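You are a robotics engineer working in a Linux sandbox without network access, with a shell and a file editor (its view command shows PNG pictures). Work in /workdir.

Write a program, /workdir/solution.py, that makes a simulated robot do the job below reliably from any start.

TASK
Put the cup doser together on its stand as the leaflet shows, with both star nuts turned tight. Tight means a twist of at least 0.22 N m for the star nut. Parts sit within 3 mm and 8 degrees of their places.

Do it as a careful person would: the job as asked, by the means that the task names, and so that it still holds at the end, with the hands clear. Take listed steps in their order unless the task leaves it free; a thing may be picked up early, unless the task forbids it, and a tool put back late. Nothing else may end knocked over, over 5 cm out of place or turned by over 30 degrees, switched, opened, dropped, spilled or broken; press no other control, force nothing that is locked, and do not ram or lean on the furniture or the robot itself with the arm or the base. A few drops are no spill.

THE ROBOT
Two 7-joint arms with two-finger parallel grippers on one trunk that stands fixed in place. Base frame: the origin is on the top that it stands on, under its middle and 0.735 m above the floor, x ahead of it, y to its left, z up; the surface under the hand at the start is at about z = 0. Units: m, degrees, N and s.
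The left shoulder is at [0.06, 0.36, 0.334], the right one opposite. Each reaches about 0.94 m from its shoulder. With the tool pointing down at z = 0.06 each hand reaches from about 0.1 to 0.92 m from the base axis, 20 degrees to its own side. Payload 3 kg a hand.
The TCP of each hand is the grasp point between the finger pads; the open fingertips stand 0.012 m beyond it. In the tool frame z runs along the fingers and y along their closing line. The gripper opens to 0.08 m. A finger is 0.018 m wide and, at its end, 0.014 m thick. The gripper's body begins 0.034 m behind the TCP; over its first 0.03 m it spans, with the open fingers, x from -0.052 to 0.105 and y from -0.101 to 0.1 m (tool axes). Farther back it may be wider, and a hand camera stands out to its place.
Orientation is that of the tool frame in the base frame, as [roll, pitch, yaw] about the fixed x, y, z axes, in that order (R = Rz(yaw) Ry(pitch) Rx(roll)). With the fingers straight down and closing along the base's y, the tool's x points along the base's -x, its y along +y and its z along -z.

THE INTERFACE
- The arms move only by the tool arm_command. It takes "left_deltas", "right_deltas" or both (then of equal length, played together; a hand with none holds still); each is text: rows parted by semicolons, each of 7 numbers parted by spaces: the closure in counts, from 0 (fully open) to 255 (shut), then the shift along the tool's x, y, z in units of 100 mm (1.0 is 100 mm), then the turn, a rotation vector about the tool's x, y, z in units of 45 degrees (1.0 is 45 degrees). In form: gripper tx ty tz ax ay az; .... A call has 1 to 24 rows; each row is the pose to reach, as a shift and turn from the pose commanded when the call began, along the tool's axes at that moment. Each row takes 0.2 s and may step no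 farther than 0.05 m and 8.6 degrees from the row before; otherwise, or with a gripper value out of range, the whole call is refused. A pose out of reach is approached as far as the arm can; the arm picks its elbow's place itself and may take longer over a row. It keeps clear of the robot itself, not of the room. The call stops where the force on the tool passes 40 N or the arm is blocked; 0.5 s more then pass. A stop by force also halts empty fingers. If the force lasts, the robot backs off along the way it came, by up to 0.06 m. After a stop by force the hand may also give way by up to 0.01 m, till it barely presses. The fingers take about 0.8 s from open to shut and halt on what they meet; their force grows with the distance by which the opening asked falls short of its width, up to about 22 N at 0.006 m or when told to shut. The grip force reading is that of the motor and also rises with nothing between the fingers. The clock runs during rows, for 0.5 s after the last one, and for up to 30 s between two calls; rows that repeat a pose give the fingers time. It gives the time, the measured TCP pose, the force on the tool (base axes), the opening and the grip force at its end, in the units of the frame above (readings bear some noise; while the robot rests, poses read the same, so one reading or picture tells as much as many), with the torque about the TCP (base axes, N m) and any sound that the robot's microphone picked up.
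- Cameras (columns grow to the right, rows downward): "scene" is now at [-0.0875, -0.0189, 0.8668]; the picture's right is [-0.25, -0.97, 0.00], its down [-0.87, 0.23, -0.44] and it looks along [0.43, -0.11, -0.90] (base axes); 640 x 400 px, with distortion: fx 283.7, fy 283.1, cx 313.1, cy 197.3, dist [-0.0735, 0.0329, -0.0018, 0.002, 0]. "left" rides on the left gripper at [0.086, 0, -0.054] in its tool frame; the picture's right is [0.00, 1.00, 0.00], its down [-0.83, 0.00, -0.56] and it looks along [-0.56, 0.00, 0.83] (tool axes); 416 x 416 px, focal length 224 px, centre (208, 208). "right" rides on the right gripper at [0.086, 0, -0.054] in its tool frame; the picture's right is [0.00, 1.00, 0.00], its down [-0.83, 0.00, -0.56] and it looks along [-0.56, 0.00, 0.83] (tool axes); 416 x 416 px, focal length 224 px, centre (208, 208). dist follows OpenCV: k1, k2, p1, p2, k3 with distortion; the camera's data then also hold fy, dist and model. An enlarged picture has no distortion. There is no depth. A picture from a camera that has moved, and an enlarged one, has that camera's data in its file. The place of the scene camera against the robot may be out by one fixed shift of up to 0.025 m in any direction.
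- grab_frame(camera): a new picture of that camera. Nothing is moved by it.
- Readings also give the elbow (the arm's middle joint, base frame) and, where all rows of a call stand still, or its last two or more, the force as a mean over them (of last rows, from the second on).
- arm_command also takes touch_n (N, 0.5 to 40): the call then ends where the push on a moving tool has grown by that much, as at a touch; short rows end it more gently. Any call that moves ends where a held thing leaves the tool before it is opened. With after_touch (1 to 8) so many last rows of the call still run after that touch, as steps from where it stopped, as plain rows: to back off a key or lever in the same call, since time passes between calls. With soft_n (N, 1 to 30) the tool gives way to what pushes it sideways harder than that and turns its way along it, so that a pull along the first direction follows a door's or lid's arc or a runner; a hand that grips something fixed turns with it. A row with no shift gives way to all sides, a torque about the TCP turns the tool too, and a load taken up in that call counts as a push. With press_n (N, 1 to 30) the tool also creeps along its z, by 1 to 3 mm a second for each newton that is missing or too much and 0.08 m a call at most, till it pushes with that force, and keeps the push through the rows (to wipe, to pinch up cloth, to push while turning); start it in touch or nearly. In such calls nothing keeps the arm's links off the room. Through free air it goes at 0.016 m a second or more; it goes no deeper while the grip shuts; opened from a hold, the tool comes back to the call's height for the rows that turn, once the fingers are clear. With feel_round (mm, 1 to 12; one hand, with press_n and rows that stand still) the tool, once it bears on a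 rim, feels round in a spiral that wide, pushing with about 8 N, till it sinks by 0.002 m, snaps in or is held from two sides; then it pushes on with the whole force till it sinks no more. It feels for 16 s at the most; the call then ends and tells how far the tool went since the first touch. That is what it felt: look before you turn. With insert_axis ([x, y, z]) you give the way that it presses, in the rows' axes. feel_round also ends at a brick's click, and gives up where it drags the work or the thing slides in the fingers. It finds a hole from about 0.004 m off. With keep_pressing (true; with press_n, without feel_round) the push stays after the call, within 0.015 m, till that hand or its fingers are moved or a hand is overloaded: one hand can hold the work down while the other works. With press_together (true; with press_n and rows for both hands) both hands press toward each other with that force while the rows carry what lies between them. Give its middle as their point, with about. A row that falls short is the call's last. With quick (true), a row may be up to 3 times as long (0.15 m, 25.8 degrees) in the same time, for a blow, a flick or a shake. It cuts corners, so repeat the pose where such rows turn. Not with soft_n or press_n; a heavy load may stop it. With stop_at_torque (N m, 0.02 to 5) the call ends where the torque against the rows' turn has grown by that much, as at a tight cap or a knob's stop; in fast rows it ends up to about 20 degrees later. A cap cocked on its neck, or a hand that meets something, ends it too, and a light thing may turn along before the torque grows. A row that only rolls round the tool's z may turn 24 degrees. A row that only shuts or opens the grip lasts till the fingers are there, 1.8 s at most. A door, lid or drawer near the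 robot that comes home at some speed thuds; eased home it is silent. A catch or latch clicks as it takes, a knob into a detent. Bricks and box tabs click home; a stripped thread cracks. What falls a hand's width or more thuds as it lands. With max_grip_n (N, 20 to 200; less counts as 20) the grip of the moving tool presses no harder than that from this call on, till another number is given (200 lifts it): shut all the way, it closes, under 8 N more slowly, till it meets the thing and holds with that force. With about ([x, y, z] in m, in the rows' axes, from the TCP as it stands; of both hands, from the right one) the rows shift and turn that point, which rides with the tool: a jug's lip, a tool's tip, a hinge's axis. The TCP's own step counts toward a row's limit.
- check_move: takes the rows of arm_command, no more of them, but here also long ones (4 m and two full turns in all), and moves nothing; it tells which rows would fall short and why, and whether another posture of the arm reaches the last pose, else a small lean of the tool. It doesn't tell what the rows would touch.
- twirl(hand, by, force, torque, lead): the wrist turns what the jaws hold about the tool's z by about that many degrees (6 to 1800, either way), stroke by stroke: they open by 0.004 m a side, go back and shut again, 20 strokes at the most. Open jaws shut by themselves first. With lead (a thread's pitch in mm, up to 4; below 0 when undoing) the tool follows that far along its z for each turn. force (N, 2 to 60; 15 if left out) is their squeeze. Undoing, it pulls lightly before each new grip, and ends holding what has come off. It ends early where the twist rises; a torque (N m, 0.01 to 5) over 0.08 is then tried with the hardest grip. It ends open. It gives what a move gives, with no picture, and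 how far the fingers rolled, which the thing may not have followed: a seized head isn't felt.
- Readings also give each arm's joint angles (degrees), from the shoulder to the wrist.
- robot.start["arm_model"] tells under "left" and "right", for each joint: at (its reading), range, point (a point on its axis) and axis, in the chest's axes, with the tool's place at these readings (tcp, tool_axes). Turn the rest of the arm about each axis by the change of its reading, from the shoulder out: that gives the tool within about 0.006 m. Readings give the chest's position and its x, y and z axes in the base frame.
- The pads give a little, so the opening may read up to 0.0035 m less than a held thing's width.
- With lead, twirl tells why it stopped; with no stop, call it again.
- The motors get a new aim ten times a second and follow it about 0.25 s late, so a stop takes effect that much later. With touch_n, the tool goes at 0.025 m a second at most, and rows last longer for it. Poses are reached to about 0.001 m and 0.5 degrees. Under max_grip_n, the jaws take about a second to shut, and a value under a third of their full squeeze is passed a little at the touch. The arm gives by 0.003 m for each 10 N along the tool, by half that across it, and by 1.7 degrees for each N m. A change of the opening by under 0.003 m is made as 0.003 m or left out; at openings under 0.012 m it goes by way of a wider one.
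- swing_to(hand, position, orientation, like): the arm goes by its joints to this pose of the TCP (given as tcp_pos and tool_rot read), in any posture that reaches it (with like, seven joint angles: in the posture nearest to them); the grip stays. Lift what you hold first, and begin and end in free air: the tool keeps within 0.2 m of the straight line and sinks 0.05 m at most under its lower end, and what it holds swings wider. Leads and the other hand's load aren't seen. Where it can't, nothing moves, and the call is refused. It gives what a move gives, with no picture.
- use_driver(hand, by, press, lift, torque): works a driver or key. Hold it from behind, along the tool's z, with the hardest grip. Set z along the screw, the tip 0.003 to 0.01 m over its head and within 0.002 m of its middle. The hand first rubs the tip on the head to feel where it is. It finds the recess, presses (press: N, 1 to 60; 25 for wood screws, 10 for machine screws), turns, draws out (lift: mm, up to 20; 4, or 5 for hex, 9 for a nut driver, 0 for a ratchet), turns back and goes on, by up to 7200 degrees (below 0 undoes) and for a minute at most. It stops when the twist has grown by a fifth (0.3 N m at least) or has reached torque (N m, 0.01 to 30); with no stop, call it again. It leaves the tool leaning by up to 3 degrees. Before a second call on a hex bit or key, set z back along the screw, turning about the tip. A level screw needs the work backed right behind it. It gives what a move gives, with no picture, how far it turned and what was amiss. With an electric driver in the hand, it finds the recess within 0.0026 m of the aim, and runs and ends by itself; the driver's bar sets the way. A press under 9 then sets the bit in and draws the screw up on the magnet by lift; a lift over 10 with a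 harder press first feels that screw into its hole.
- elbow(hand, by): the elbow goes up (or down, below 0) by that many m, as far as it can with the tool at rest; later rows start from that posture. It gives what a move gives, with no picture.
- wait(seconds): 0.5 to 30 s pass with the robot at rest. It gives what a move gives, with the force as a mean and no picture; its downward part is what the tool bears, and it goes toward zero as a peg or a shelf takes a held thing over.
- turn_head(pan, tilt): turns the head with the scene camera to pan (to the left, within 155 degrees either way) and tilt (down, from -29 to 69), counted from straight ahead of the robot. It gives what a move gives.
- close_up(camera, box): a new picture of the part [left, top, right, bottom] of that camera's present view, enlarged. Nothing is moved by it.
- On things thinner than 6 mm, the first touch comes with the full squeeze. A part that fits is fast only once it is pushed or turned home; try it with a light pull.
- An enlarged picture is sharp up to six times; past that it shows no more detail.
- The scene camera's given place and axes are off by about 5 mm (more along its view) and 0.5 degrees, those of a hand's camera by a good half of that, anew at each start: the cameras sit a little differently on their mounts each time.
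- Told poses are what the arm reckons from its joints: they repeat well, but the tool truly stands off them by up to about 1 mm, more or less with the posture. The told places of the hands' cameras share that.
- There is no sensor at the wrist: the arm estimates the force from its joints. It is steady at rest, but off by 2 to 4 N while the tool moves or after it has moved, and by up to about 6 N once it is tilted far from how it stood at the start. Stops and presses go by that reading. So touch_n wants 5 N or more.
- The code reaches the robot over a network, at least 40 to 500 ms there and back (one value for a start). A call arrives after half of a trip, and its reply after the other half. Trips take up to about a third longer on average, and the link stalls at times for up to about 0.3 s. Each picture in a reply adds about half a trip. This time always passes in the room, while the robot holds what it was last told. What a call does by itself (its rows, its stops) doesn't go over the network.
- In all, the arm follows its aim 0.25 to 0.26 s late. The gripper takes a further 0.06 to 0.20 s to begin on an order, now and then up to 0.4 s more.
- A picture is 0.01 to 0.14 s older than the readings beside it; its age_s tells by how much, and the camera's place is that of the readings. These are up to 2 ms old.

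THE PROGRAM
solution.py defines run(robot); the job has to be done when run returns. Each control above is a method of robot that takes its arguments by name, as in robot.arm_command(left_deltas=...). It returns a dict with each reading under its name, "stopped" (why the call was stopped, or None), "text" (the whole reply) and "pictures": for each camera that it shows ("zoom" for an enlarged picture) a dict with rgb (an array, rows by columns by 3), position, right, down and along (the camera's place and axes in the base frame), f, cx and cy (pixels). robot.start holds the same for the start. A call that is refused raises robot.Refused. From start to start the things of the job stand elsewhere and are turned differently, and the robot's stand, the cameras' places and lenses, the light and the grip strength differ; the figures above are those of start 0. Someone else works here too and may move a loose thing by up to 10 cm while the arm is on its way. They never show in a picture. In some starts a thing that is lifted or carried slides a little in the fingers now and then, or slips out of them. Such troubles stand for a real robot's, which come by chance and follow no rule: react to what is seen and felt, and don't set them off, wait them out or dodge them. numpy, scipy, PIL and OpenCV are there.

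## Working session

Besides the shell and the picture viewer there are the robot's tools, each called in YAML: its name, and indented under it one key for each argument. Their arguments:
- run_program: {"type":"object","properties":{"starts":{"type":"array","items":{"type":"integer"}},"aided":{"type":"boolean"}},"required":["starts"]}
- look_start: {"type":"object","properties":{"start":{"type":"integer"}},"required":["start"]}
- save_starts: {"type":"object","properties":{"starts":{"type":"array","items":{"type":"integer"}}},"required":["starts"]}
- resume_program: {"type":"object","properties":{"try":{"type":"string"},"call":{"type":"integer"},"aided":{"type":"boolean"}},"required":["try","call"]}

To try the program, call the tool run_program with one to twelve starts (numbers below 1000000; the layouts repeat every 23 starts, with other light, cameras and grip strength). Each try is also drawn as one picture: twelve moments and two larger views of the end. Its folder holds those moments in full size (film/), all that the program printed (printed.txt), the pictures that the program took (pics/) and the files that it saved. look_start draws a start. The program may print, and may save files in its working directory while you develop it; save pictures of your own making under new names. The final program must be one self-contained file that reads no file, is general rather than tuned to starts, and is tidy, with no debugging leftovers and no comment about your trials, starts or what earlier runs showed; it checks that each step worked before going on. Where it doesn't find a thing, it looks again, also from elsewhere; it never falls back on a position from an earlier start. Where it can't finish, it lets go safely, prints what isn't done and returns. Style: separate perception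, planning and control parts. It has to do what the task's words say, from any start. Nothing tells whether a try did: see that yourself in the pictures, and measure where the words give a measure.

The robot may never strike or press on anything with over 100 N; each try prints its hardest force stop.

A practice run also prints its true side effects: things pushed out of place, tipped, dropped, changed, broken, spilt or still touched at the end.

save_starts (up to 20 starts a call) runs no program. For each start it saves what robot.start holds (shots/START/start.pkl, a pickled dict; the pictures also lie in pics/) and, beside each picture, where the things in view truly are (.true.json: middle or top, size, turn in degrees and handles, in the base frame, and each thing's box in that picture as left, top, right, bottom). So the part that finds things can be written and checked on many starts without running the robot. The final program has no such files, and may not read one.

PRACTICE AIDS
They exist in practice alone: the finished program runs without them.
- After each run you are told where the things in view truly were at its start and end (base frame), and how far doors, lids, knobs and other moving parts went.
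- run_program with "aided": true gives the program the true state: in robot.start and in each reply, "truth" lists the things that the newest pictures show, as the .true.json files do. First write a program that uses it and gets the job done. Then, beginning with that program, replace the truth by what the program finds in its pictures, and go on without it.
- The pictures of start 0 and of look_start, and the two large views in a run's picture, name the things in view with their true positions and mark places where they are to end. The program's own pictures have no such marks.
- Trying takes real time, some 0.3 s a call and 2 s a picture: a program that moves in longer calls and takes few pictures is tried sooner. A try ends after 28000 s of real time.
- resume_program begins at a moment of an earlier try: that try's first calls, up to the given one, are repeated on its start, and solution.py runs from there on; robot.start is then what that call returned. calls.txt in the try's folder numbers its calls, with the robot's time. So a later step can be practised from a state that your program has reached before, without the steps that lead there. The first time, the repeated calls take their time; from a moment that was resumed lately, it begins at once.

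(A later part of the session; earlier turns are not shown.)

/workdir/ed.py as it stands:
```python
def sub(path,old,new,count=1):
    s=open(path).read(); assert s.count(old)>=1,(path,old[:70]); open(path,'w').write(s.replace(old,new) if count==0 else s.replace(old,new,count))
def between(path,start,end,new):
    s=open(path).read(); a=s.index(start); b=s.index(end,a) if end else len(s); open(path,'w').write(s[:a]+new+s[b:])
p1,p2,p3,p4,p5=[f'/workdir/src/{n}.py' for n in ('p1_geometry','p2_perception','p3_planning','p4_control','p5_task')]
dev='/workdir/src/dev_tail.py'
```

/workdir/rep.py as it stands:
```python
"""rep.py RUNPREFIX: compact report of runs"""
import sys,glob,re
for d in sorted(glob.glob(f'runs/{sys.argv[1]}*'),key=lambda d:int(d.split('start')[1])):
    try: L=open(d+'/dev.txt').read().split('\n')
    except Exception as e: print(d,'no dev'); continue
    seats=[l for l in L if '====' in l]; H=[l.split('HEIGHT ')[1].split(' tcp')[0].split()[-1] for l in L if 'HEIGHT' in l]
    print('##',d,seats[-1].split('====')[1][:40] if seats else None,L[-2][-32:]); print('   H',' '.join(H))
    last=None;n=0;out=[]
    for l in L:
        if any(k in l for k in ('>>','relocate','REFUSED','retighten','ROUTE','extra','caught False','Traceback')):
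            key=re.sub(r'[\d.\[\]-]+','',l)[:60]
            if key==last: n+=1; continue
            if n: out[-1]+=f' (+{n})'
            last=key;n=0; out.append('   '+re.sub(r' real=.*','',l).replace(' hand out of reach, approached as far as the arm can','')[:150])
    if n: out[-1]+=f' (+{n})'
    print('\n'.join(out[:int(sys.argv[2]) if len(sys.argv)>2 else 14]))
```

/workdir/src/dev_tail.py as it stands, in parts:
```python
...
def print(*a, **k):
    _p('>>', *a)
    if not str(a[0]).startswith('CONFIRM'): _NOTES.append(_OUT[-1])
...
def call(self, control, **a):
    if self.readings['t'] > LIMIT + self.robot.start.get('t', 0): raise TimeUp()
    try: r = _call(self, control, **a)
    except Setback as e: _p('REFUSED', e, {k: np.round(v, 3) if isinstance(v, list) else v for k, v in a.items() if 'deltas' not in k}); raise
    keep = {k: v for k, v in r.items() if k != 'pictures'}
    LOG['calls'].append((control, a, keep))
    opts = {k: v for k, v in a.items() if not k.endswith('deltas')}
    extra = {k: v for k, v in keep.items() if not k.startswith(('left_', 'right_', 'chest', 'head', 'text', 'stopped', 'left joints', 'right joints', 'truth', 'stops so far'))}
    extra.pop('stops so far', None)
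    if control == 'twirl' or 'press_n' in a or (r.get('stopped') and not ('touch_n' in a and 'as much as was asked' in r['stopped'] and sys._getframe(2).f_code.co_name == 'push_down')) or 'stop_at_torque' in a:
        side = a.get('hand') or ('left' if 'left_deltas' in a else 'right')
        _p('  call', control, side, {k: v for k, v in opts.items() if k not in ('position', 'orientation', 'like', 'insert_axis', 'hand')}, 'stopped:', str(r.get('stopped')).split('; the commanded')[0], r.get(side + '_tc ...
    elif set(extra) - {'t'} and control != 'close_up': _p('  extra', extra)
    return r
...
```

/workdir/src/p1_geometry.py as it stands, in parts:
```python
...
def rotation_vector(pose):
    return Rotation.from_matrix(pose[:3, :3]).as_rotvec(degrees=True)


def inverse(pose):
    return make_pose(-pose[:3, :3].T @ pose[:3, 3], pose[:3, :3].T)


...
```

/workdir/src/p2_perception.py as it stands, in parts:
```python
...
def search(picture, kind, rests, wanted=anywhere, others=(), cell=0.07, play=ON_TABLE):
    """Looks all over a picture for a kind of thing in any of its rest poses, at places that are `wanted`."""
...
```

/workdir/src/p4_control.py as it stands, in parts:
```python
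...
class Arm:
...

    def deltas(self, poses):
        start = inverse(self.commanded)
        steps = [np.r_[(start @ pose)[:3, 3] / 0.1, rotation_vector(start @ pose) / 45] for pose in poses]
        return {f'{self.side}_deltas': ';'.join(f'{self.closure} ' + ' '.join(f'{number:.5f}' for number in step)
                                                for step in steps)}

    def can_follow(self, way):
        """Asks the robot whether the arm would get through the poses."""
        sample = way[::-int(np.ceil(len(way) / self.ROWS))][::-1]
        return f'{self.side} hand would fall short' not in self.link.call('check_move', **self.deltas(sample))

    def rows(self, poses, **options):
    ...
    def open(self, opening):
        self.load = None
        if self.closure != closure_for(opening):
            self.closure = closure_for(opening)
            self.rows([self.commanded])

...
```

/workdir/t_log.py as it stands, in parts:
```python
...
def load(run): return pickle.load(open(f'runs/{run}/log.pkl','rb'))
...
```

run_program:
  starts: [0,1,2,3,4,5,6,7,9,10,11]

```text
start 0: the program ran to its end; ended at 285 s after 184 calls; force stops 0; side effects: none; picture: runs/020_start0/film.png
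truly, at the start (base frame, m): thrust ring middle [0.231, 0.03, 0.005], turned -116.0 degrees; cup disc middle [0.434, 0.091, 0.013], turned -88.0 degrees; dose spacer middle [0.274, -0.558, 0.007], turned 88.0 degrees; liner disc middle [0.417, -0.481, 0.013], turned -91.0 degrees; dosing cup middle [0.399, 0.228, 0.019], turned 143.0 degrees; dosing cup middle [0.122, 0.216, 0.019], turned 88.0 degrees; cup liner middle [0.2, -0.183, 0.02], turned 78.0 degrees; dosing cup middle [0.272, 0.153, 0.019], turned -29.0 degrees; cup liner middle [0.571, -0.486, 0.02], turned -121.0 degrees; dosing cup middle [0.211, -0.058, 0.019], turned 106.0 degrees; cup liner middle [0.464, -0.697, 0.02], turned 78.0 degrees; dosing cup middle [0.593, 0.1, 0.019], turned -73.0 degrees; cup liner middle [0.238, -0.35, 0.02], turned -174.0 degrees; dosing cup middle [0.624, 0.166, 0.019], turned 16.0 degrees; cup liner middle [0.524, -0.35, 0.02], turned -103.0 degrees; post sleeve middle [0.525, -0.218, 0.036], turned 23.0 degrees
truly, at the end (base frame, m): thrust ring middle [0.231, 0.03, 0.005], turned -116.0 degrees; cup disc middle [0.434, 0.091, 0.013], turned -88.0 degrees; liner disc middle [0.417, -0.481, 0.013], turned -91.0 degrees; dosing cup middle [0.399, 0.228, 0.019], turned 143.0 degrees; dosing cup middle [0.122, 0.216, 0.019], turned 88.0 degrees; cup liner middle [0.2, -0.183, 0.02], turned 78.0 degrees; dosing cup middle [0.272, 0.153, 0.019], turned -29.0 degrees; cup liner middle [0.571, -0.486, 0.02], turned -121.0 degrees; dosing cup middle [0.211, -0.058, 0.019], turned 106.0 degrees; cup liner middle [0.464, -0.697, 0.02], turned 78.0 degrees; dosing cup middle [0.593, 0.1, 0.019], turned -73.0 degrees; cup liner middle [0.238, -0.35, 0.02], turned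 -174.0 degrees; dosing cup middle [0.624, 0.166, 0.019], turned 16.0 degrees; cup liner middle [0.524, -0.35, 0.02], turned -103.0 degrees; post sleeve middle [0.525, -0.218, 0.036], turned 23.0 degrees; leaf scraper middle [0.181, -0.121, 0.01], turned -1.0 degrees
[175] >> Trying again: the left arm cannot reach the stand.
[178] >> Trying again: the left arm cannot reach the stand.
[181] >> Trying again: the left arm cannot reach the stand.
[184] >> Not finished: the left arm cannot reach the stand. Still to be fitted: post sleeve, thrust ring, cup disc, dosing cup, dosing cup, dosing cup, dosing cup, dosing cup, dosing cup, dose spacer, liner disc, cup liner, cup liner, cup liner, cup liner, cup liner, cup liner, scraper, star nut, star nut. 22 [184] END real 1189 cpu 213

start 1: the program ran to its end; ended at 1193 s after 513 calls; force stops 0; side effects: none; picture: runs/020_start1/film.png
truly, at the start (base frame, m): thrust ring middle [0.247, -0.254, 0.005], turned -90.0 degrees; cup disc middle [0.304, 0.161, 0.013], turned -179.0 degrees; dose spacer middle [0.195, -0.167, 0.007], turned -100.0 degrees; liner disc middle [0.389, -0.325, 0.013], turned 76.0 degrees; dosing cup middle [0.236, -0.053, 0.019], turned 85.0 degrees; cup liner middle [0.494, -0.122, 0.02], turned -167.0 degrees; dosing cup middle [0.502, 0.226, 0.019], turned -83.0 degrees; cup liner middle [0.614, -0.584, 0.02], turned -126.0 degrees; dosing cup middle [0.197, 0.003, 0.019], turned -172.0 degrees; cup liner middle [0.624, -0.408, 0.02], turned -41.0 degrees; dosing cup middle [0.335, 0.043, 0.019], turned 10.0 degrees; cup liner middle [0.447, -0.568, 0.02], turned 107.0 degrees; dosing cup middle [0.156, 0.182, 0.019], turned -22.0 degrees; cup liner middle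 [0.418, -0.47, 0.02], turned -64.0 degrees; dosing cup middle [0.5, 0.135, 0.019], turned -121.0 degrees; cup liner middle [0.528, -0.294, 0.02], turned -50.0 degrees
truly, at the end (base frame, m): thrust ring middle [0.247, -0.254, 0.005], turned -90.0 degrees; cup disc middle [0.304, 0.161, 0.013], turned -179.0 degrees; dose spacer middle [0.195, -0.167, 0.007], turned -100.0 degrees; liner disc middle [0.389, -0.325, 0.013], turned 76.0 degrees; dosing cup middle [0.236, -0.053, 0.019], turned 85.0 degrees; cup liner middle [0.494, -0.122, 0.02], turned -167.0 degrees; dosing cup middle [0.502, 0.226, 0.019], turned -83.0 degrees; cup liner middle [0.614, -0.584, 0.02], turned -126.0 degrees; dosing cup middle [0.197, 0.003, 0.019], turned -172.0 degrees; cup liner middle [0.624, -0.408, 0.02], turned -41.0 degrees; dosing cup middle [0.335, 0.043, 0.019], turned 10.0 degrees; cup liner middle [0.447, -0.568, 0.02], turned 107.0 degrees; dosing cup middle [0.156, 0.182, 0.019], turned -22.0 degrees; cup liner middle [0.418, -0.47, 0.02], turned -64.0 degrees; dosing cup middle [0.5, 0.135, 0.019], turned -121.0 degrees; cup liner middle [0.528, -0.294, 0.02], turned -50.0 degrees
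[465] >> Trying again: the left arm cannot reach the stand.
[480] >> Trying again: the left arm cannot reach the stand.
[495] >> Trying again: the left arm cannot reach the stand.
[510] >> Not finished: the left arm cannot reach the stand. Still to be fitted: post sleeve, thrust ring, cup disc, dosing cup, dosing cup, dosing cup, dosing cup, dosing cup, dosing cup, dose spacer, liner disc, cup liner, cup liner, cup liner, cup liner, cup liner, cup liner, scraper, star nut, star nut. 25 [513] END real 3440 cpu 800

start 2: the program ran to its end; ended at 793 s after 490 calls; force stops 0; side effects: none; picture: runs/020_start2/film.png
truly, at the start (base frame, m): thrust ring middle [0.299, 0.388, 0.005], turned 120.0 degrees; cup disc middle [0.425, 0.155, 0.013], turned -90.0 degrees; dose spacer middle [0.535, -0.195, 0.007], turned -125.0 degrees; liner disc middle [0.391, -0.316, 0.013], turned -104.0 degrees; dosing cup middle [0.386, 0.329, 0.019], turned -37.0 degrees; cup liner middle [0.451, -0.564, 0.02], turned -121.0 degrees; dosing cup middle [0.216, 0.223, 0.019], turned 153.0 degrees; cup liner middle [0.243, -0.551, 0.02], turned -168.0 degrees; dosing cup middle [0.179, 0.122, 0.019], turned -27.0 degrees; cup liner middle [0.445, -0.47, 0.02], turned 40.0 degrees; dosing cup middle [0.569, 0.207, 0.019], turned -59.0 degrees; cup liner middle [0.233, -0.217, 0.02], turned 103.0 degrees; dosing cup middle [0.275, 0.31, 0.019], turned -85.0 degrees; cup liner middle [0.219, -0.389, 0.02], turned 124.0 degrees; dosing cup middle [0.263, 0.129, 0.019], turned 97.0 degrees; cup liner middle [0.62, -0.521, 0.02], turned -78.0 degrees
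truly, at the end (base frame, m): cup disc middle [0.39, -0.09, 0.039], turned -89.0 degrees; liner disc middle [0.39, -0.09, 0.079], turned -90.0 degrees; dosing cup middle [0.343, -0.063, 0.037], turned 41.0 degrees; cup liner middle [0.451, -0.564, 0.02], turned -121.0 degrees; dosing cup middle [0.39, -0.035, 0.037], turned 153.0 degrees; dosing cup middle [0.437, -0.063, 0.037], turned -86.0 degrees; cup liner middle [0.445, -0.47, 0.02], turned 40.0 degrees; dosing cup middle [0.437, -0.117, 0.037], turned -162.0 degrees; cup liner middle [0.233, -0.217, 0.02], turned 103.0 degrees; dosing cup middle [0.342, -0.118, 0.037], turned 165.0 degrees; cup liner middle [0.219, -0.389, 0.02], turned 124.0 degrees; dosing cup middle [0.391, -0.146, 0.037], turned 112.0 degrees; cup liner middle [0.62, -0.521, 0.02], turned -78.0 degrees; post sleeve middle [0.39, -0.202, 0.048], turned -67.0 degrees; leaf scraper middle [0.538, 0.067, 0.01], turned -150.0 degrees; star nut middle [0.195, -0.064, 0.011], turned 1.0 degrees
[490] >> Trying again: the left arm cannot reach the stand.
[490] >> Trying again: the left arm cannot reach the stand.
[490] >> Trying again: the left arm cannot reach the stand.
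[490] >> Not finished: the left arm cannot reach the stand. Still to be fitted: cup liner, cup liner, cup liner, cup liner, cup liner, cup liner, scraper, star nut, star nut. 23 [490] END real 1764 cpu 226

start 3: the program ran to its end; ended at 936 s after 482 calls; force stops 0; side effects: none; picture: runs/020_start3/film.png
truly, at the start (base frame, m): thrust ring middle [0.022, 0.219, 0.005], turned 47.0 degrees; cup disc middle [0.351, 0.269, 0.013], turned -76.0 degrees; dose spacer middle [0.003, -0.121, 0.007], turned 58.0 degrees; liner disc middle [0.295, -0.254, 0.013], turned -83.0 degrees; dosing cup middle [0.175, 0.144, 0.019], turned -59.0 degrees; cup liner middle [0.2, -0.091, 0.02], turned 156.0 degrees; dosing cup middle [0.605, 0.446, 0.019], turned 7.0 degrees; cup liner middle [0.375, -0.379, 0.02], turned 167.0 degrees; dosing cup middle [0.292, 0.565, 0.019], turned -37.0 degrees; cup liner middle [0.33, -0.463, 0.02], turned 175.0 degrees; dosing cup middle [0.434, 0.436, 0.019], turned -38.0 degrees; cup liner middle [0.433, -0.371, 0.02], turned -105.0 degrees; dosing cup middle [0.237, 0.5, 0.019], turned 102.0 degrees; cup liner middle [0.505, -0.344, 0.02], turned -78.0 degrees; dosing cup middle [0.332, 0.409, 0.019], turned -171.0 degrees; cup liner middle [0.471, -0.482, 0.02], turned 100.0 degrees
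truly, at the end (base frame, m): thrust ring middle [0.022, 0.219, 0.005], turned 47.0 degrees; cup disc middle [0.351, 0.269, 0.013], turned -76.0 degrees; dose spacer middle [0.003, -0.121, 0.007], turned 58.0 degrees; liner disc middle [0.295, -0.254, 0.013], turned -83.0 degrees; dosing cup middle [0.175, 0.144, 0.019], turned -59.0 degrees; cup liner middle [0.2, -0.091, 0.02], turned 156.0 degrees; dosing cup middle [0.605, 0.446, 0.019], turned 7.0 degrees; cup liner middle [0.375, -0.379, 0.02], turned 167.0 degrees; dosing cup middle [0.292, 0.565, 0.019], turned -37.0 degrees; cup liner middle [0.33, -0.463, 0.02], turned 175.0 degrees; dosing cup middle [0.434, 0.436, 0.019], turned -38.0 degrees; cup liner middle [0.433, -0.371, 0.02], turned -105.0 degrees; dosing cup middle [0.237, 0.5, 0.019], turned 102.0 degrees; cup liner middle [0.505, -0.344, 0.02], turned -78.0 degrees; dosing cup middle [0.332, 0.409, 0.019], turned -171.0 degrees; cup liner middle [0.471, -0.482, 0.02], turned 100.0 degrees
[482] >> Trying again: the thrust ring cannot be gripped where it lies.
[482] >> Trying again: the thrust ring cannot be gripped where it lies.
[482] >> Trying again: the thrust ring cannot be gripped where it lies.
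[482] >> Not finished: the thrust ring cannot be gripped where it lies. Still to be fitted: thrust ring, cup disc, dosing cup, dosing cup, dosing cup, dosing cup, dosing cup, dosing cup, dose spacer, liner disc, cup liner, cup liner, cup liner, cup liner, cup liner, cup liner, scraper, star nut, star nut. 26 [482] END real 3430 cpu 820

start 4: the program ran to its end; ended at 977 s after 453 calls; force stops 0; side effects: none; picture: runs/020_start4/film.png
truly, at the start (base frame, m): thrust ring middle [0.219, 0.104, 0.005], turned -69.0 degrees; cup disc middle [0.375, 0.253, 0.013], turned 88.0 degrees; dose spacer middle [0.671, -0.251, 0.007], turned -15.0 degrees; liner disc middle [0.445, -0.286, 0.013], turned -86.0 degrees; dosing cup middle [0.536, 0.391, 0.019], turned -65.0 degrees; cup liner middle [0.218, -0.282, 0.02], turned 117.0 degrees; dosing cup middle [0.243, 0.259, 0.019], turned 107.0 degrees; cup liner middle [0.382, -0.486, 0.02], turned -27.0 degrees; dosing cup middle [0.091, 0.2, 0.019], turned 24.0 degrees; cup liner middle [0.301, -0.179, 0.02], turned 130.0 degrees; dosing cup middle [0.11, 0.029, 0.019], turned 16.0 degrees; cup liner middle [0.174, -0.108, 0.02], turned 80.0 degrees; dosing cup middle [0.42, 0.4, 0.019], turned -135.0 degrees; cup liner middle [0.279, -0.326, 0.02], turned 17.0 degrees; dosing cup middle [0.299, 0.43, 0.019], turned 157.0 degrees; post sleeve middle [0.506, -0.133, 0.036], turned -32.0 degrees
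truly, at the end (base frame, m): thrust ring middle [0.219, 0.104, 0.005], turned -69.0 degrees; cup disc middle [0.375, 0.253, 0.013], turned 88.0 degrees; dose spacer middle [0.671, -0.251, 0.007], turned -15.0 degrees; liner disc middle [0.445, -0.286, 0.013], turned -86.0 degrees; dosing cup middle [0.536, 0.391, 0.019], turned -65.0 degrees; cup liner middle [0.218, -0.282, 0.02], turned 117.0 degrees; dosing cup middle [0.243, 0.259, 0.019], turned 107.0 degrees; cup liner middle [0.382, -0.486, 0.02], turned -27.0 degrees; dosing cup middle [0.091, 0.2, 0.019], turned 24.0 degrees; cup liner middle [0.301, -0.179, 0.02], turned 130.0 degrees; dosing cup middle [0.11, 0.029, 0.019], turned 16.0 degrees; cup liner middle [0.174, -0.108, 0.02], turned 80.0 degrees; dosing cup middle [0.42, 0.4, 0.019], turned -135.0 degrees; cup liner middle [0.279, -0.326, 0.02], turned 17.0 degrees; dosing cup middle [0.299, 0.43, 0.019], turned 157.0 degrees; cup liner middle [0.219, -0.506, 0.02], turned -50.0 degrees
[405] >> Trying again: the left arm cannot reach the stand.
[420] >> Trying again: the left arm cannot reach the stand.
[435] >> Trying again: the left arm cannot reach the stand.
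[450] >> Not finished: the left arm cannot reach the stand. Still to be fitted: post sleeve, thrust ring, cup disc, dosing cup, dosing cup, dosing cup, dosing cup, dosing cup, dosing cup, dose spacer, liner disc, cup liner, cup liner, cup liner, cup liner, cup liner, cup liner, scraper, star nut, star nut. 21 [453] END real 3716 cpu 1032

start 5: the program ran to its end; ended at 1185 s after 495 calls; force stops 0; side effects: none; picture: runs/020_start5/film.png
truly, at the start (base frame, m): thrust ring middle [0.271, 0.395, 0.005], turned 13.0 degrees; cup disc middle [0.401, 0.336, 0.013], turned -82.0 degrees; dose spacer middle [0.114, -0.179, 0.007], turned 89.0 degrees; liner disc middle [0.441, -0.192, 0.013], turned 9.0 degrees; dosing cup middle [0.237, 0.088, 0.019], turned -105.0 degrees; cup liner middle [0.305, -0.251, 0.02], turned 125.0 degrees; dosing cup middle [0.19, 0.46, 0.019], turned -84.0 degrees; cup liner middle [0.138, 0.04, 0.02], turned -3.0 degrees; dosing cup middle [0.464, 0.627, 0.019], turned -125.0 degrees; cup liner middle [0.291, -0.314, 0.02], turned 149.0 degrees; dosing cup middle [0.202, 0.537, 0.019], turned -141.0 degrees; cup liner middle [0.182, -0.075, 0.02], turned 144.0 degrees; dosing cup middle [0.481, 0.5, 0.019], turned 86.0 degrees; cup liner middle [0.541, -0.409, 0.02], turned 21.0 degrees; dosing cup middle [0.285, 0.469, 0.019], turned -140.0 degrees; cup liner middle [0.605, -0.326, 0.02], turned -35.0 degrees
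truly, at the end (base frame, m): thrust ring middle [0.271, 0.395, 0.005], turned 13.0 degrees; cup disc middle [0.401, 0.336, 0.013], turned -82.0 degrees; dose spacer middle [0.114, -0.179, 0.007], turned 89.0 degrees; liner disc middle [0.441, -0.192, 0.013], turned 9.0 degrees; dosing cup middle [0.237, 0.088, 0.019], turned -105.0 degrees; cup liner middle [0.305, -0.251, 0.02], turned 125.0 degrees; dosing cup middle [0.19, 0.46, 0.019], turned -84.0 degrees; cup liner middle [0.138, 0.04, 0.02], turned -3.0 degrees; dosing cup middle [0.464, 0.627, 0.019], turned -125.0 degrees; cup liner middle [0.291, -0.314, 0.02], turned 149.0 degrees; dosing cup middle [0.202, 0.537, 0.019], turned -141.0 degrees; cup liner middle [0.182, -0.075, 0.02], turned 144.0 degrees; dosing cup middle [0.481, 0.5, 0.019], turned 86.0 degrees; cup liner middle [0.541, -0.409, 0.02], turned 21.0 degrees; dosing cup middle [0.285, 0.469, 0.019], turned -140.0 degrees; cup liner middle [0.605, -0.326, 0.02], turned -35.0 degrees
[447] >> Trying again: the left arm cannot reach the stand.
[462] >> Trying again: the left arm cannot reach the stand.
[477] >> Trying again: the left arm cannot reach the stand.
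[492] >> Not finished: the left arm cannot reach the stand. Still to be fitted: post sleeve, thrust ring, cup disc, dosing cup, dosing cup, dosing cup, dosing cup, dosing cup, dosing cup, dose spacer, liner disc, cup liner, cup liner, cup liner, cup liner, cup liner, cup liner, scraper, star nut, star nut. 23 [495] END real 3517 cpu 847

start 6: the program ran to its end; ended at 1135 s after 447 calls; force stops 0; side effects: none; picture: runs/020_start6/film.png
truly, at the start (base frame, m): cup disc middle [0.373, 0.233, 0.013], turned -68.0 degrees; dose spacer middle [0.509, -0.096, 0.007], turned 172.0 degrees; liner disc middle [0.239, -0.431, 0.013], turned -117.0 degrees; dosing cup middle [0.575, 0.355, 0.019], turned -156.0 degrees; cup liner middle [0.395, -0.415, 0.02], turned -2.0 degrees; dosing cup middle [0.227, 0.279, 0.019], turned -100.0 degrees; cup liner middle [0.38, -0.308, 0.02], turned 171.0 degrees; dosing cup middle [0.518, 0.468, 0.019], turned -164.0 degrees; cup liner middle [0.629, -0.301, 0.02], turned -25.0 degrees; dosing cup middle [0.205, 0.381, 0.019], turned 143.0 degrees; cup liner middle [0.528, -0.498, 0.02], turned -153.0 degrees; dosing cup middle [0.487, 0.385, 0.019], turned -48.0 degrees; cup liner middle [0.264, -0.16, 0.02], turned 68.0 degrees; dosing cup middle [0.42, 0.411, 0.019], turned -80.0 degrees; cup liner middle [0.323, -0.268, 0.02], turned 103.0 degrees; post sleeve middle [0.158, -0.088, 0.036], turned -102.0 degrees
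truly, at the end (base frame, m): thrust ring middle [0.217, 0.483, 0.005], turned 36.0 degrees; cup disc middle [0.373, 0.233, 0.013], turned -68.0 degrees; dose spacer middle [0.509, -0.096, 0.007], turned 172.0 degrees; liner disc middle [0.239, -0.431, 0.013], turned -117.0 degrees; dosing cup middle [0.575, 0.355, 0.019], turned -156.0 degrees; cup liner middle [0.395, -0.415, 0.02], turned -2.0 degrees; dosing cup middle [0.227, 0.279, 0.019], turned -100.0 degrees; cup liner middle [0.38, -0.308, 0.02], turned 171.0 degrees; dosing cup middle [0.518, 0.468, 0.019], turned -164.0 degrees; cup liner middle [0.629, -0.301, 0.02], turned -25.0 degrees; dosing cup middle [0.205, 0.381, 0.019], turned 143.0 degrees; cup liner middle [0.528, -0.498, 0.02], turned -153.0 degrees; dosing cup middle [0.487, 0.385, 0.019], turned -48.0 degrees; cup liner middle [0.264, -0.16, 0.02], turned 68.0 degrees; dosing cup middle [0.42, 0.411, 0.019], turned -80.0 degrees; cup liner middle [0.323, -0.268, 0.02], turned 103.0 degrees
[399] >> Trying again: the left arm cannot reach the stand.
[414] >> Trying again: the left arm cannot reach the stand.
[429] >> Trying again: the left arm cannot reach the stand.
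[444] >> Not finished: the left arm cannot reach the stand. Still to be fitted: post sleeve, thrust ring, cup disc, dosing cup, dosing cup, dosing cup, dosing cup, dosing cup, dosing cup, dose spacer, liner disc, cup liner, cup liner, cup liner, cup liner, cup liner, cup liner, scraper, star nut, star nut. 21 [447] END real 3652 cpu 933

start 7: the program ran to its end; ended at 2827 s after 1498 calls; force stops 0; side effects: none; picture: runs/020_start7/film.png
truly, at the start (base frame, m): thrust ring middle [0.229, 0.107, 0.005], turned 63.0 degrees; cup disc middle [0.376, 0.368, 0.013], turned -87.0 degrees; dose spacer middle [0.254, -0.162, 0.007], turned -19.0 degrees; liner disc middle [0.404, -0.168, 0.013], turned -91.0 degrees; dosing cup middle [0.178, -0.002, 0.019], turned 168.0 degrees; cup liner middle [0.14, -0.085, 0.02], turned 37.0 degrees; dosing cup middle [0.363, 0.55, 0.019], turned 47.0 degrees; cup liner middle [0.156, -0.252, 0.02], turned 86.0 degrees; dosing cup middle [0.291, 0.572, 0.019], turned 90.0 degrees; cup liner middle [0.213, -0.244, 0.02], turned -174.0 degrees; dosing cup middle [0.704, 0.37, 0.019], turned 36.0 degrees; cup liner middle [0.422, -0.405, 0.02], turned 91.0 degrees; dosing cup middle [0.514, 0.595, 0.019], turned -163.0 degrees; cup liner middle [0.323, -0.304, 0.02], turned 137.0 degrees; dosing cup middle [0.202, 0.413, 0.019], turned -10.0 degrees; cup liner middle [0.483, -0.35, 0.02], turned -2.0 degrees
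truly, at the end (base frame, m): cup disc middle [0.39, 0.11, 0.039], turned -90.0 degrees; liner disc middle [0.39, 0.11, 0.079], turned -90.0 degrees; cup liner middle [0.438, 0.082, 0.062], turned 67.0 degrees; dosing cup middle [0.39, 0.166, 0.037], turned 1.0 degrees; cup liner middle [0.343, 0.083, 0.062], turned -16.0 degrees; dosing cup middle [0.343, 0.138, 0.037], turned -74.0 degrees; cup liner middle [0.343, 0.138, 0.062], turned 170.0 degrees; dosing cup middle [0.439, 0.083, 0.037], turned 77.0 degrees; cup liner middle [0.39, 0.166, 0.062], turned 150.0 degrees; dosing cup middle [0.438, 0.138, 0.037], turned -89.0 degrees; cup liner middle [0.39, 0.056, 0.062], turned 180.0 degrees; dosing cup middle [0.342, 0.083, 0.037], turned -102.0 degrees; cup liner middle [0.438, 0.138, 0.062], turned 30.0 degrees; post sleeve middle [0.391, -0.002, 0.048], turned -111.0 degrees; leaf scraper middle [0.39, 0.03, 0.093], turned -90.0 degrees; star nut middle [0.084, 0.185, 0.011], turned -37.0 degrees
[1375] >> Trying again: there is no clear way for the right arm.
[1382] >> Trying again: the star nut has to be gripped anew.
[1436] >> Trying again: the star nut could not be stood where it can be fitted from.
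[1490] >> Not finished: the star nut could not be stood where it can be fitted from. Still to be fitted: star nut, star nut. 51 [1497] END real 7835 cpu 2227

start 9: the program ran to its end; ended at 1329 s after 840 calls; force stops 0; side effects: none; picture: runs/020_start9/film.png
truly, at the start (base frame, m): thrust ring middle [0.235, -0.188, 0.005], turned -62.0 degrees; cup disc middle [0.433, 0.1, 0.013], turned -18.0 degrees; dose spacer middle [0.225, -0.323, 0.007], turned 34.0 degrees; liner disc middle [0.408, -0.497, 0.013], turned 89.0 degrees; dosing cup middle [0.159, -0.064, 0.019], turned 20.0 degrees; cup liner middle [0.559, -0.514, 0.02], turned -76.0 degrees; dosing cup middle [0.334, -0.042, 0.019], turned 105.0 degrees; dosing cup middle [0.273, -0.011, 0.019], turned -88.0 degrees; cup liner middle [0.555, -0.634, 0.02], turned 145.0 degrees; dosing cup middle [0.441, 0.286, 0.019], turned 161.0 degrees; cup liner middle [0.364, -0.744, 0.02], turned -25.0 degrees; dosing cup middle [0.074, 0.124, 0.019], turned -125.0 degrees; cup liner middle [0.308, -0.65, 0.02], turned 56.0 degrees; dosing cup middle [0.219, 0.104, 0.019], turned 20.0 degrees; cup liner middle [0.399, -0.653, 0.02], turned 84.0 degrees; post sleeve middle [0.532, -0.307, 0.036], turned -140.0 degrees
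truly, at the end (base frame, m): cup disc middle [0.39, -0.19, 0.039], turned -30.0 degrees; liner disc middle [0.39, -0.19, 0.079], turned 150.0 degrees; cup liner middle [0.391, -0.244, 0.062], turned -46.0 degrees; dosing cup middle [0.39, -0.245, 0.037], turned -59.0 degrees; cup liner middle [0.343, -0.217, 0.062], turned -154.0 degrees; cup liner middle [0.438, -0.217, 0.062], turned 144.0 degrees; dosing cup middle [0.39, -0.135, 0.037], turned 161.0 degrees; cup liner middle [0.39, -0.135, 0.062], turned 35.0 degrees; dosing cup middle [0.342, -0.217, 0.038], turned -169.0 degrees; cup liner middle [0.342, -0.162, 0.062], turned 72.0 degrees; cup liner middle [0.439, -0.162, 0.062], turned 158.0 degrees; post sleeve middle [0.39, -0.303, 0.048], turned -151.0 degrees; leaf scraper middle [0.591, 0.088, 0.01], turned -108.0 degrees; star nut middle [0.132, 0.011, 0.011], turned 109.0 degrees; star nut middle [0.46, -0.039, 0.011], turned 172.0 degrees; leaflet middle [0.674, -0.22, 0.133], turned -88.0 degrees
[839] >> Trying again: there is no clear way for the right arm.
[839] >> Trying again: there is no clear way for the right arm.
[839] >> Trying again: there is no clear way for the right arm.
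[839] >> The arms could not be parked: there is no clear way for the right arm. 94 [839] END real 4354 cpu 1171

start 10: the program ran to its end; ended at 327 s after 184 calls; force stops 0; side effects: none; picture: runs/020_start10/film.png
truly, at the start (base frame, m): thrust ring middle [0.233, -0.059, 0.005], turned -9.0 degrees; cup disc middle [0.429, 0.09, 0.013], turned -97.0 degrees; dose spacer middle [0.105, -0.145, 0.007], turned 164.0 degrees; liner disc middle [0.396, -0.438, 0.013], turned -6.0 degrees; dosing cup middle [0.272, 0.102, 0.019], turned -9.0 degrees; cup liner middle [0.319, -0.756, 0.02], turned -71.0 degrees; dosing cup middle [0.085, -0.01, 0.019], turned 28.0 degrees; cup liner middle [0.203, -0.326, 0.02], turned 30.0 degrees; dosing cup middle [0.39, 0.33, 0.019], turned 172.0 degrees; dosing cup middle [0.491, 0.249, 0.019], turned -120.0 degrees; dosing cup middle [0.278, 0.008, 0.019], turned -125.0 degrees; dosing cup middle [0.58, 0.128, 0.019], turned -12.0 degrees; cup liner middle [0.564, -0.548, 0.02], turned -111.0 degrees; post sleeve middle [0.386, -0.614, 0.036], turned -177.0 degrees; leaf scraper middle [0.533, -0.255, 0.01], turned -61.0 degrees; star nut middle [0.232, -0.246, 0.011], turned -172.0 degrees
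truly, at the end (base frame, m): thrust ring middle [0.233, -0.059, 0.005], turned -9.0 degrees; cup disc middle [0.429, 0.09, 0.013], turned -97.0 degrees; dose spacer middle [0.105, -0.145, 0.007], turned 164.0 degrees; liner disc middle [0.396, -0.438, 0.013], turned -6.0 degrees; dosing cup middle [0.272, 0.102, 0.019], turned -9.0 degrees; cup liner middle [0.319, -0.756, 0.02], turned -71.0 degrees; dosing cup middle [0.085, -0.01, 0.019], turned 28.0 degrees; cup liner middle [0.203, -0.326, 0.02], turned 30.0 degrees; dosing cup middle [0.39, 0.33, 0.019], turned 172.0 degrees; dosing cup middle [0.491, 0.249, 0.019], turned -120.0 degrees; dosing cup middle [0.278, 0.008, 0.019], turned -125.0 degrees; cup liner middle [0.189, -0.445, 0.02], turned -96.0 degrees; dosing cup middle [0.58, 0.128, 0.019], turned -12.0 degrees; cup liner middle [0.564, -0.548, 0.02], turned -111.0 degrees; post sleeve middle [0.386, -0.614, 0.036], turned -177.0 degrees; leaf scraper middle [0.533, -0.255, 0.01], turned -61.0 degrees
[175] >> Trying again: the left arm cannot reach the stand.
[178] >> Trying again: the left arm cannot reach the stand.
[181] >> Trying again: the left arm cannot reach the stand.
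[184] >> Not finished: the left arm cannot reach the stand. Still to be fitted: post sleeve, thrust ring, cup disc, dosing cup, dosing cup, dosing cup, dosing cup, dosing cup, dosing cup, dose spacer, liner disc, cup liner, cup liner, cup liner, cup liner, cup liner, cup liner, scraper, star nut, star nut. 22 [184] END real 1179 cpu 204

start 11: the program ran to its end; ended at 329 s after 183 calls; force stops 0; side effects: none; picture: runs/020_start11/film.png
truly, at the start (base frame, m): thrust ring middle [0.258, -0.002, 0.005], turned -142.0 degrees; cup disc middle [0.406, 0.085, 0.013], turned -83.0 degrees; dose spacer middle [0.238, -0.339, 0.007], turned -76.0 degrees; liner disc middle [0.375, -0.524, 0.013], turned -12.0 degrees; dosing cup middle [0.353, 0.301, 0.019], turned 72.0 degrees; cup liner middle [0.194, -0.462, 0.02], turned -106.0 degrees; dosing cup middle [0.166, -0.198, 0.019], turned -118.0 degrees; cup liner middle [0.477, -0.71, 0.02], turned 173.0 degrees; dosing cup middle [0.275, 0.194, 0.019], turned -115.0 degrees; cup liner middle [0.661, -0.596, 0.02], turned 10.0 degrees; dosing cup middle [0.27, 0.077, 0.019], turned 115.0 degrees; cup liner middle [0.577, -0.552, 0.02], turned -29.0 degrees; dosing cup middle [0.176, 0.217, 0.019], turned -127.0 degrees; dosing cup middle [0.461, -0.066, 0.019], turned -4.0 degrees; cup liner middle [0.593, -0.429, 0.02], turned -139.0 degrees; post sleeve middle [0.525, -0.224, 0.036], turned 52.0 degrees
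truly, at the end (base frame, m): thrust ring middle [0.258, -0.002, 0.005], turned -142.0 degrees; cup disc middle [0.406, 0.085, 0.013], turned -83.0 degrees; dose spacer middle [0.238, -0.339, 0.007], turned -76.0 degrees; liner disc middle [0.375, -0.524, 0.013], turned -12.0 degrees; dosing cup middle [0.353, 0.301, 0.019], turned 72.0 degrees; cup liner middle [0.194, -0.462, 0.02], turned -106.0 degrees; dosing cup middle [0.166, -0.198, 0.019], turned -118.0 degrees; cup liner middle [0.477, -0.71, 0.02], turned 173.0 degrees; dosing cup middle [0.275, 0.194, 0.019], turned -115.0 degrees; cup liner middle [0.661, -0.596, 0.02], turned 10.0 degrees; dosing cup middle [0.27, 0.077, 0.019], turned 115.0 degrees; cup liner middle [0.577, -0.552, 0.02], turned -29.0 degrees; dosing cup middle [0.176, 0.217, 0.019], turned -127.0 degrees; dosing cup middle [0.461, -0.066, 0.019], turned -4.0 degrees; cup liner middle [0.593, -0.429, 0.02], turned -139.0 degrees; post sleeve middle [0.525, -0.224, 0.036], turned 52.0 degrees
[174] >> Trying again: the left arm cannot reach the stand.
[177] >> Trying again: the left arm cannot reach the stand.
[180] >> Trying again: the left arm cannot reach the stand.
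[183] >> Not finished: the left arm cannot reach the stand. Still to be fitted: post sleeve, thrust ring, cup disc, dosing cup, dosing cup, dosing cup, dosing cup, dosing cup, dosing cup, dose spacer, liner disc, cup liner, cup liner, cup liner, cup liner, cup liner, cup liner, scraper, star nut, star nut. 22 [183] END real 1182 cpu 204
```

```bash
cd /workdir && python3 rep.py 020_start0 12; python3 rep.py 020_start3 12;  python3 rep.py 020_start2 10; python3 - <<'E'
import pickle,collections,re
for s in (0,2,3,4,7,9):
    L=pickle.load(open(f'/workdir/runs/020_start{s}/log.pkl','rb'))
    C=collections.Counter(re.sub(r'[\d.]+ m and [\d.]+','',re.sub(r'rows? [\d, to-]+','row ',c[2]['text']))[:130] for c in L['calls'] if c[0]=='check_move')
    print(s,C.most_common(5))
E
```

```text
## runs/020_start0 None [184] END real 1189 cpu 213
   H 
   [1]   extra {'every row is in reach': ''} (+1)
   [14]   extra {'left hand would fall short': 'row 11, 12, 13, 14, 15, 16 (row 11: joint 2, 7 at its end (1 is at the shoulder); short by 0.022 m and 85
   [15]   extra {'left hand would fall short': 'row 11, 12, 13, 14, 15, 16, 17, 18 (row 11: joint 2, 7 at its end (1 is at the shoulder); short by 0.021 
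   [16]   extra {'left hand would fall short': 'row 10, 11, 12, 13, 14, 15, 16 (row 10: joint 2, 7 at its end (1 is at the shoulder); short by 0.02 m and
   [17]   extra {'left hand would fall short': 'row 9, 10, 11, 12, 13, 14, 15, 16 (row 9: joint 7 at its end (1 is at the shoulder); short by 0.031 m and (+2)
   [19] >> Trying again: there is no clear way for the left arm.
   [23]   extra {'left hand would fall short': 'row 16, 17, 18, 19, 20, 21, 22 (row 16: joint 2, 7 at its end (1 is at the shoulder); short by 0.021 m an
   [24]   extra {'left hand would fall short': 'row 12, 13, 14, 15, 16, 17 (row 12: joint 2, 7 at its end (1 is at the shoulder); short by 0.03 m and 96. (+1)
   [26]   extra {'left hand would fall short': 'row 12, 13, 14, 15, 16, 17, 18 (row 12: joint 2, 7 at its end (1 is at the shoulder); short by 0.029 m an (+2)
   [28] >> Trying again: there is no clear way for the left arm.
   [32]   extra {'left hand would fall short': 'row 10, 11, 12, 13, 14, 15, 16, 17 (row 10: joint 2, 7 at its end (1 is at the shoulder); short by 0.015 
   [33]   extra {'left hand would fall short': 'row 12, 13, 14, 15, 16, 17, 18, 19, 20 (row 12: joint 2, 7 at its end (1 is at the shoulder); short by 0.
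## runs/020_start3  1 thrust ring t=926.4 real=3428 cpu=819 [482] END real 3430 cpu 820
   H 3.1 3.2 3.2 3.0
   [1]   extra {'every row is in reach': ''} (+3)
   [22]   extra {'right hand would fall short': 'row 15, 16, 17, 18, 19, 20, 21, 22 (row 15: joint 2, 7 at its end (1 is at the shoulder); short by 0.022
   [23]   extra {'right hand would fall short': 'row 12, 13, 14, 15, 16, 17 (row 12: joint 2, 7 at its end (1 is at the shoulder); short by 0.035 m and 1 (+1)
   [25]   extra {'right hand would fall short': 'row 12, 13, 14, 15, 16, 17, 18 (row 12: joint 2, 7 at its end (1 is at the shoulder); short by 0.035 m a
   [26]   extra {'right hand would fall short': 'row 12, 13, 14, 15, 16 (row 12: joint 2, 7 at its end (1 is at the shoulder); short by 0.044 m and 131.0 (+1)
   [39]   extra {'every row is in reach': ''} (+2)
   [46]   extra {'left hand would fall short': 'row 10, 11, 12, 13, 14, 15, 16, 17 (row 10: joint 2, 7 at its end (1 is at the shoulder); short by 0.018 
   [47]   extra {'left hand would fall short': 'row 9, 10, 11, 12, 13, 14, 15, 16, 17 (row 9: joint 2, 7 at its end (1 is at the shoulder); short by 0.02 (+1)
   [49]   extra {'left hand would fall short': 'row 10, 11, 12, 13, 14, 15, 16, 17 (row 10: joint 2, 7 at its end (1 is at the shoulder); short by 0.011 
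   [50]   extra {'left hand would fall short': 'row 12, 13, 14, 15, 16, 17, 18, 19, 20 (row 12: joint 2, 7 at its end (1 is at the shoulder); short by 0.
   [51]   extra {'left hand would fall short': 'row 10, 11, 12, 13, 14, 15, 16, 17 (row 10: joint 2, 7 at its end (1 is at the shoulder); short by 0.01 m
   [51] >> Trying again: there is no clear way for the left arm.
## runs/020_start2  11 cup liner t=693.9 real=1760 cpu=223 [490] END real 1764 cpu 226
   H 1.9 -2.1 -0.4 -3.0 -1.8 -2.1 -1.7 -1.8 -1.7 -0.8 0.5
   [1]   extra {'every row is in reach': ''} (+3)
   [23]   extra {'right hand would fall short': 'row 14, 15, 16, 17, 18, 19, 20 (row 14: joint 2, 7 at its end (1 is at the shoulder); short by 0.028 m a (+3)
   [27]   extra {'right hand would fall short': 'row 14, 15, 16, 17, 18, 19, 20, 21, 22 (row 14: joint 2, 7 at its end (1 is at the shoulder); short by 0
   [28]   extra {'right hand would fall short': 'row 11, 12, 13, 14, 15, 16 (row 11: joint 7 at its end (1 is at the shoulder); short by 0.044 m and 138.
   [40]   extra {'every row is in reach': ''} (+1)
   [43] relocate scraper [0.546, -0.064] t=98.6
   [45]   extra {'every row is in reach': ''} (+7)
   [88] relocate thrust ring [0.298, 0.388] t=177.6
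   [90]   extra {'every row is in reach': ''} (+17)
   [187] >> Trying again: the dosing cup is no longer where it was.
0 [('left hand would fall short: row (row : joint 2, 7 at its end (1 is at the shoulder); short by  degrees; another posture of the arm', 73), ("left hand would fall short: row (row : the arm would meet the robot's body; short by  degrees; another posture of the arm reaches ", 20), ('left hand would fall short: row (row : joint 7 at its end (1 is at the shoulder); short by  degrees; another posture of the arm re', 15), ('every row is in reach', 2)]
2 [('left hand would fall short: row (row : joint 2, 7 at its end (1 is at the shoulder); short by  degrees; another posture of the arm', 80), ('every row is in reach', 65), ('left hand would fall short: row (row : joint 7 at its end (1 is at the shoulder); short by  degrees; another posture of the arm re', 23), ('right hand would fall short: row (row : joint 2, 7 at its end (1 is at the shoulder); short by  degrees; another posture of the ar', 5), ("left hand would fall short: row (row : the arm would meet the robot's body; short by  degrees; another posture of the arm reaches ", 5)]
3 [('every row is in reach', 68), ('left hand would fall short: row (row : joint 2, 7 at its end (1 is at the shoulder); short by  degrees; another posture of the arm', 63), ("left hand would fall short: row (row : the arm would meet the robot's body; short by  degrees; another posture of the arm reaches ", 22), ("right hand would fall short: row (row : the arm would meet the robot's body; short by  degrees; another posture of the arm reaches", 15), ('right hand would fall short: row (row : joint 2, 7 at its end (1 is at the shoulder); short by  degrees; another posture of the ar', 8)]
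4 [('left hand would fall short: row (row : joint 2, 7 at its end (1 is at the shoulder); short by  degrees; another posture of the arm', 97), ('every row is in reach', 67), ('right hand would fall short: row (row : joint 2, 7 at its end (1 is at the shoulder); short by  degrees; another posture of the ar', 6), ("left hand would fall short: row (row : the arm would meet the robot's body; short by  degrees; another posture of the arm reaches ", 5)]
7 [('every row is in reach', 222), ('left hand would fall short: row (row : joint 2, 7 at its end (1 is at the shoulder); short by  degrees; another posture of the arm', 99), ("left hand would fall short: row (row : the arm would meet the robot's body; short by  degrees; another posture of the arm reaches ", 53), ("right hand would fall short: row (row : the arm would meet the robot's body; short by  degrees; another posture of the arm reaches", 36), ('right hand would fall short: row (row : joint 7 at its end (1 is at the shoulder); short by  degrees; another posture of the arm r', 32)]
9 [('every row is in reach', 88), ('left hand would fall short: row (row : joint 2, 7 at its end (1 is at the shoulder); short by  degrees; another posture of the arm', 73), ('left hand would fall short: row (row : joint 7 at its end (1 is at the shoulder); short by  degrees; another posture of the arm re', 60), ("left hand would fall short: row (row : the arm would meet the robot's body; short by  degrees; another posture of the arm reaches ", 23), ("right hand would fall short: row (row : the arm would meet the robot's body; short by  degrees; another posture of the arm reaches", 20)]
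```

```bash
cd /workdir && sed -i "s/    elif set(extra) - {'t'} and control != 'close_up'/    elif set(extra) - {'t', 'every row is in reach'} and control != 'close_up'/" src/dev_tail.py && cat > t_chk.py <<'E'
import pickle,collections,re,numpy as np,sys
C=collections.Counter(); ex=collections.defaultdict(list)
for s in (0,1,2,3,4,5,6,7,9):
    L=pickle.load(open(f'/workdir/runs/020_start{s}/log.pkl','rb'))
    for i,c in enumerate(L['calls']):
        if c[0]!='check_move': continue
        rows=np.array([r.split() for r in list(c[1].values())[0].split(';')],float); rv=np.vstack([[0,0,0],rows[:,4:]*45])
        jumps=np.where(np.linalg.norm(np.diff(rv,axis=0),axis=1)>200)[0]+1
        m=re.search(r'\(row (\d+): (.*?);',c[2]['text'])
        if not m: C['ok',len(jumps)>0]+=1; continue
        k=('wrap' if len(jumps) and jumps[0]<=int(m[1]) else 'other',m[2][:40]); C[k]+=1; ex[k].append((s,i+1,int(m[1]),len(rows)))
for k,v in C.most_common(): print(k,v,ex[k][:12] if k[0]=='other' else '')
E
python3 t_chk.py
```

```text
('wrap', 'joint 2, 7 at its end (1 is at the shoul') 782 
('ok', False) 726 
('wrap', "the arm would meet the robot's body") 232 
('wrap', 'joint 7 at its end (1 is at the shoulder') 194 
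('wrap', 'joint 4, 7 at its end (1 is at the shoul') 2 
('other', "the arm would meet the robot's body") 1 [(3, 480, 16, 17)]
('wrap', 'the arm would meet the other arm') 1 
```

```bash
cd /workdir && python3 - <<'E'
from ed import *
between(p4,'    def deltas(self, poses):','    def can_follow','''    def deltas(self, poses):
        """Poses as rows. Their turns run on past half a turn, so that each is reached the short way from the last."""
        rows, turned = [], np.zeros(3)
        for step in inverse(self.commanded) @ np.array(poses):
            vector = rotation_vector(step)
            turned = min(vector, vector * (1 - 360 / (np.linalg.norm(vector) + 1e-9)),
                         key=lambda option: np.linalg.norm(option - turned))
            rows.append(f'{self.closure} ' + ' '.join(f'{number:.5f}' for number in (*step[:3, 3] / 0.1, *turned / 45)))
        return {f'{self.side}_deltas': ';'.join(rows)}

''')
sub('rep.py',"'ROUTE','extra',","'ROUTE','out of reach',")
E
python3 rep.py 020_start3 30 | grep -v "no clear way"; python3 rep.py 020_start7 90 | grep -v "no clear way for the left"| cut -c1-140
```

```text
## runs/020_start3  1 thrust ring t=926.4 real=3428 cpu=819 [482] END real 3430 cpu 820
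   H 3.1 3.2 3.2 3.0
   [369] relocate star nut [0.178, 0.263] t=757.5
   [379] relocate star nut [0.178, 0.263] t=766.4
   [385] relocate star nut [0.178, 0.263] t=766.4
   [391] relocate star nut [0.178, 0.263] t=766.4
   [464] relocate thrust ring [0.021, 0.218] t=905.1
   [482] >> Trying again: the thrust ring cannot be gripped where it lies. (+6)
   [482] >> Not finished: the thrust ring cannot be gripped where it lies. Still to be fitted: thrust ring, cup disc, dosing cup, dosing cup, dosing cup,
## runs/020_start7  18 star nut t=2623.7 real=7236 cpu=1887 [1497] END real 7835 cpu 2227
   H 0.9 -2.2 -0.2 -1.3 -0.9 -1.9 -2.6 -2.4 -1.2 -1.8 0.6 -1.3 0.4 0.1 1.2 -0.2 -1.2 1.1
   [623] relocate dosing cup [0.2, 0.415] t=1147.5
   [630] relocate dosing cup [0.2, 0.415] t=1151.2
   [661] >> Trying again: there is no clear way for the right arm. (+1)
   [727] REFUSED swing_to was refused: it found no way there; nothing moved {'hand': 'left', 'position': array([ 0.253, -0.162,  0.114]), 'o
   [906] relocate cup liner [0.212, -0.244] t=1550.8
   [923] relocate cup liner [0.212, -0.244] t=1573.3
   [929] relocate cup liner [0.212, -0.244] t=1573.3
   [935] relocate cup liner [0.212, -0.244] t=1573.3
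   [941] relocate cup liner [0.212, -0.244] t=1573.3 (+1)
   [1089] >> Trying again: the scraper has to be gripped anew.
   [1115] >> Trying again: the scraper has to be gripped anew.
   [1129] >> Trying again: there is no clear way for the right arm. (+2)
   [1159] >> Trying again: the scraper has to be gripped anew.
   [1167] >> Trying again: there is no clear way for the right arm.
   [1167] relocate scraper [0.453, 0.275] t=1945.6
   [1226] >> Trying again: there is no clear way for the right arm. (+2)
   [1247] >> Trying again: the right hand cannot go in that way. (+1)
   [1259] >> Trying again: the star nut has to be gripped anew.
   [1267]   ROUTE exhausted 15.2 [-82.3   4.8  -8.3  95.6   0.8  79.6  -0.5] [ -57.2665   60.8407   92.4722  168.2941  -81.1566   62.0005 -1
   [1267]   ROUTE exhausted 14.3 [-82.3   4.8  -8.3  95.6   0.8  79.6  -0.5] [-57.2665  60.8407  92.4722 168.2941 -81.1566  62.0005 -41.    
   [1267]   ROUTE exhausted 16.0 [-82.3   4.8  -8.3  95.6   0.8  79.6  -0.5] [ -57.2665   60.8407   92.4722  168.2941  -81.1566   62.0005 -1
   [1267] relocate star nut [0.21, 0.111] t=2089.6
   [1317] >> Trying again: the left hand cannot go in that way.
   [1325] >> Trying again: the star nut has to be gripped anew.
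   [1325] relocate star nut [0.391, 0.29] t=2255.3
   [1340] >> Trying again: the star nut slipped out of the fingers.
   [1353] relocate star nut [0.394, 0.295] t=2321.0
   [1375] >> Trying again: there is no clear way for the right arm.
   [1382] >> Trying again: the star nut has to be gripped anew.
   [1382] relocate star nut [0.39, 0.29] t=2436.3 (+2)
   [1436] >> Trying again: the star nut could not be stood where it can be fitted from.
   [1436] relocate star nut [0.391, 0.29] t=2623.7 (+2)
   [1490] >> Not finished: the star nut could not be stood where it can be fitted from. Still to be fitted: star nut, star nut.
```

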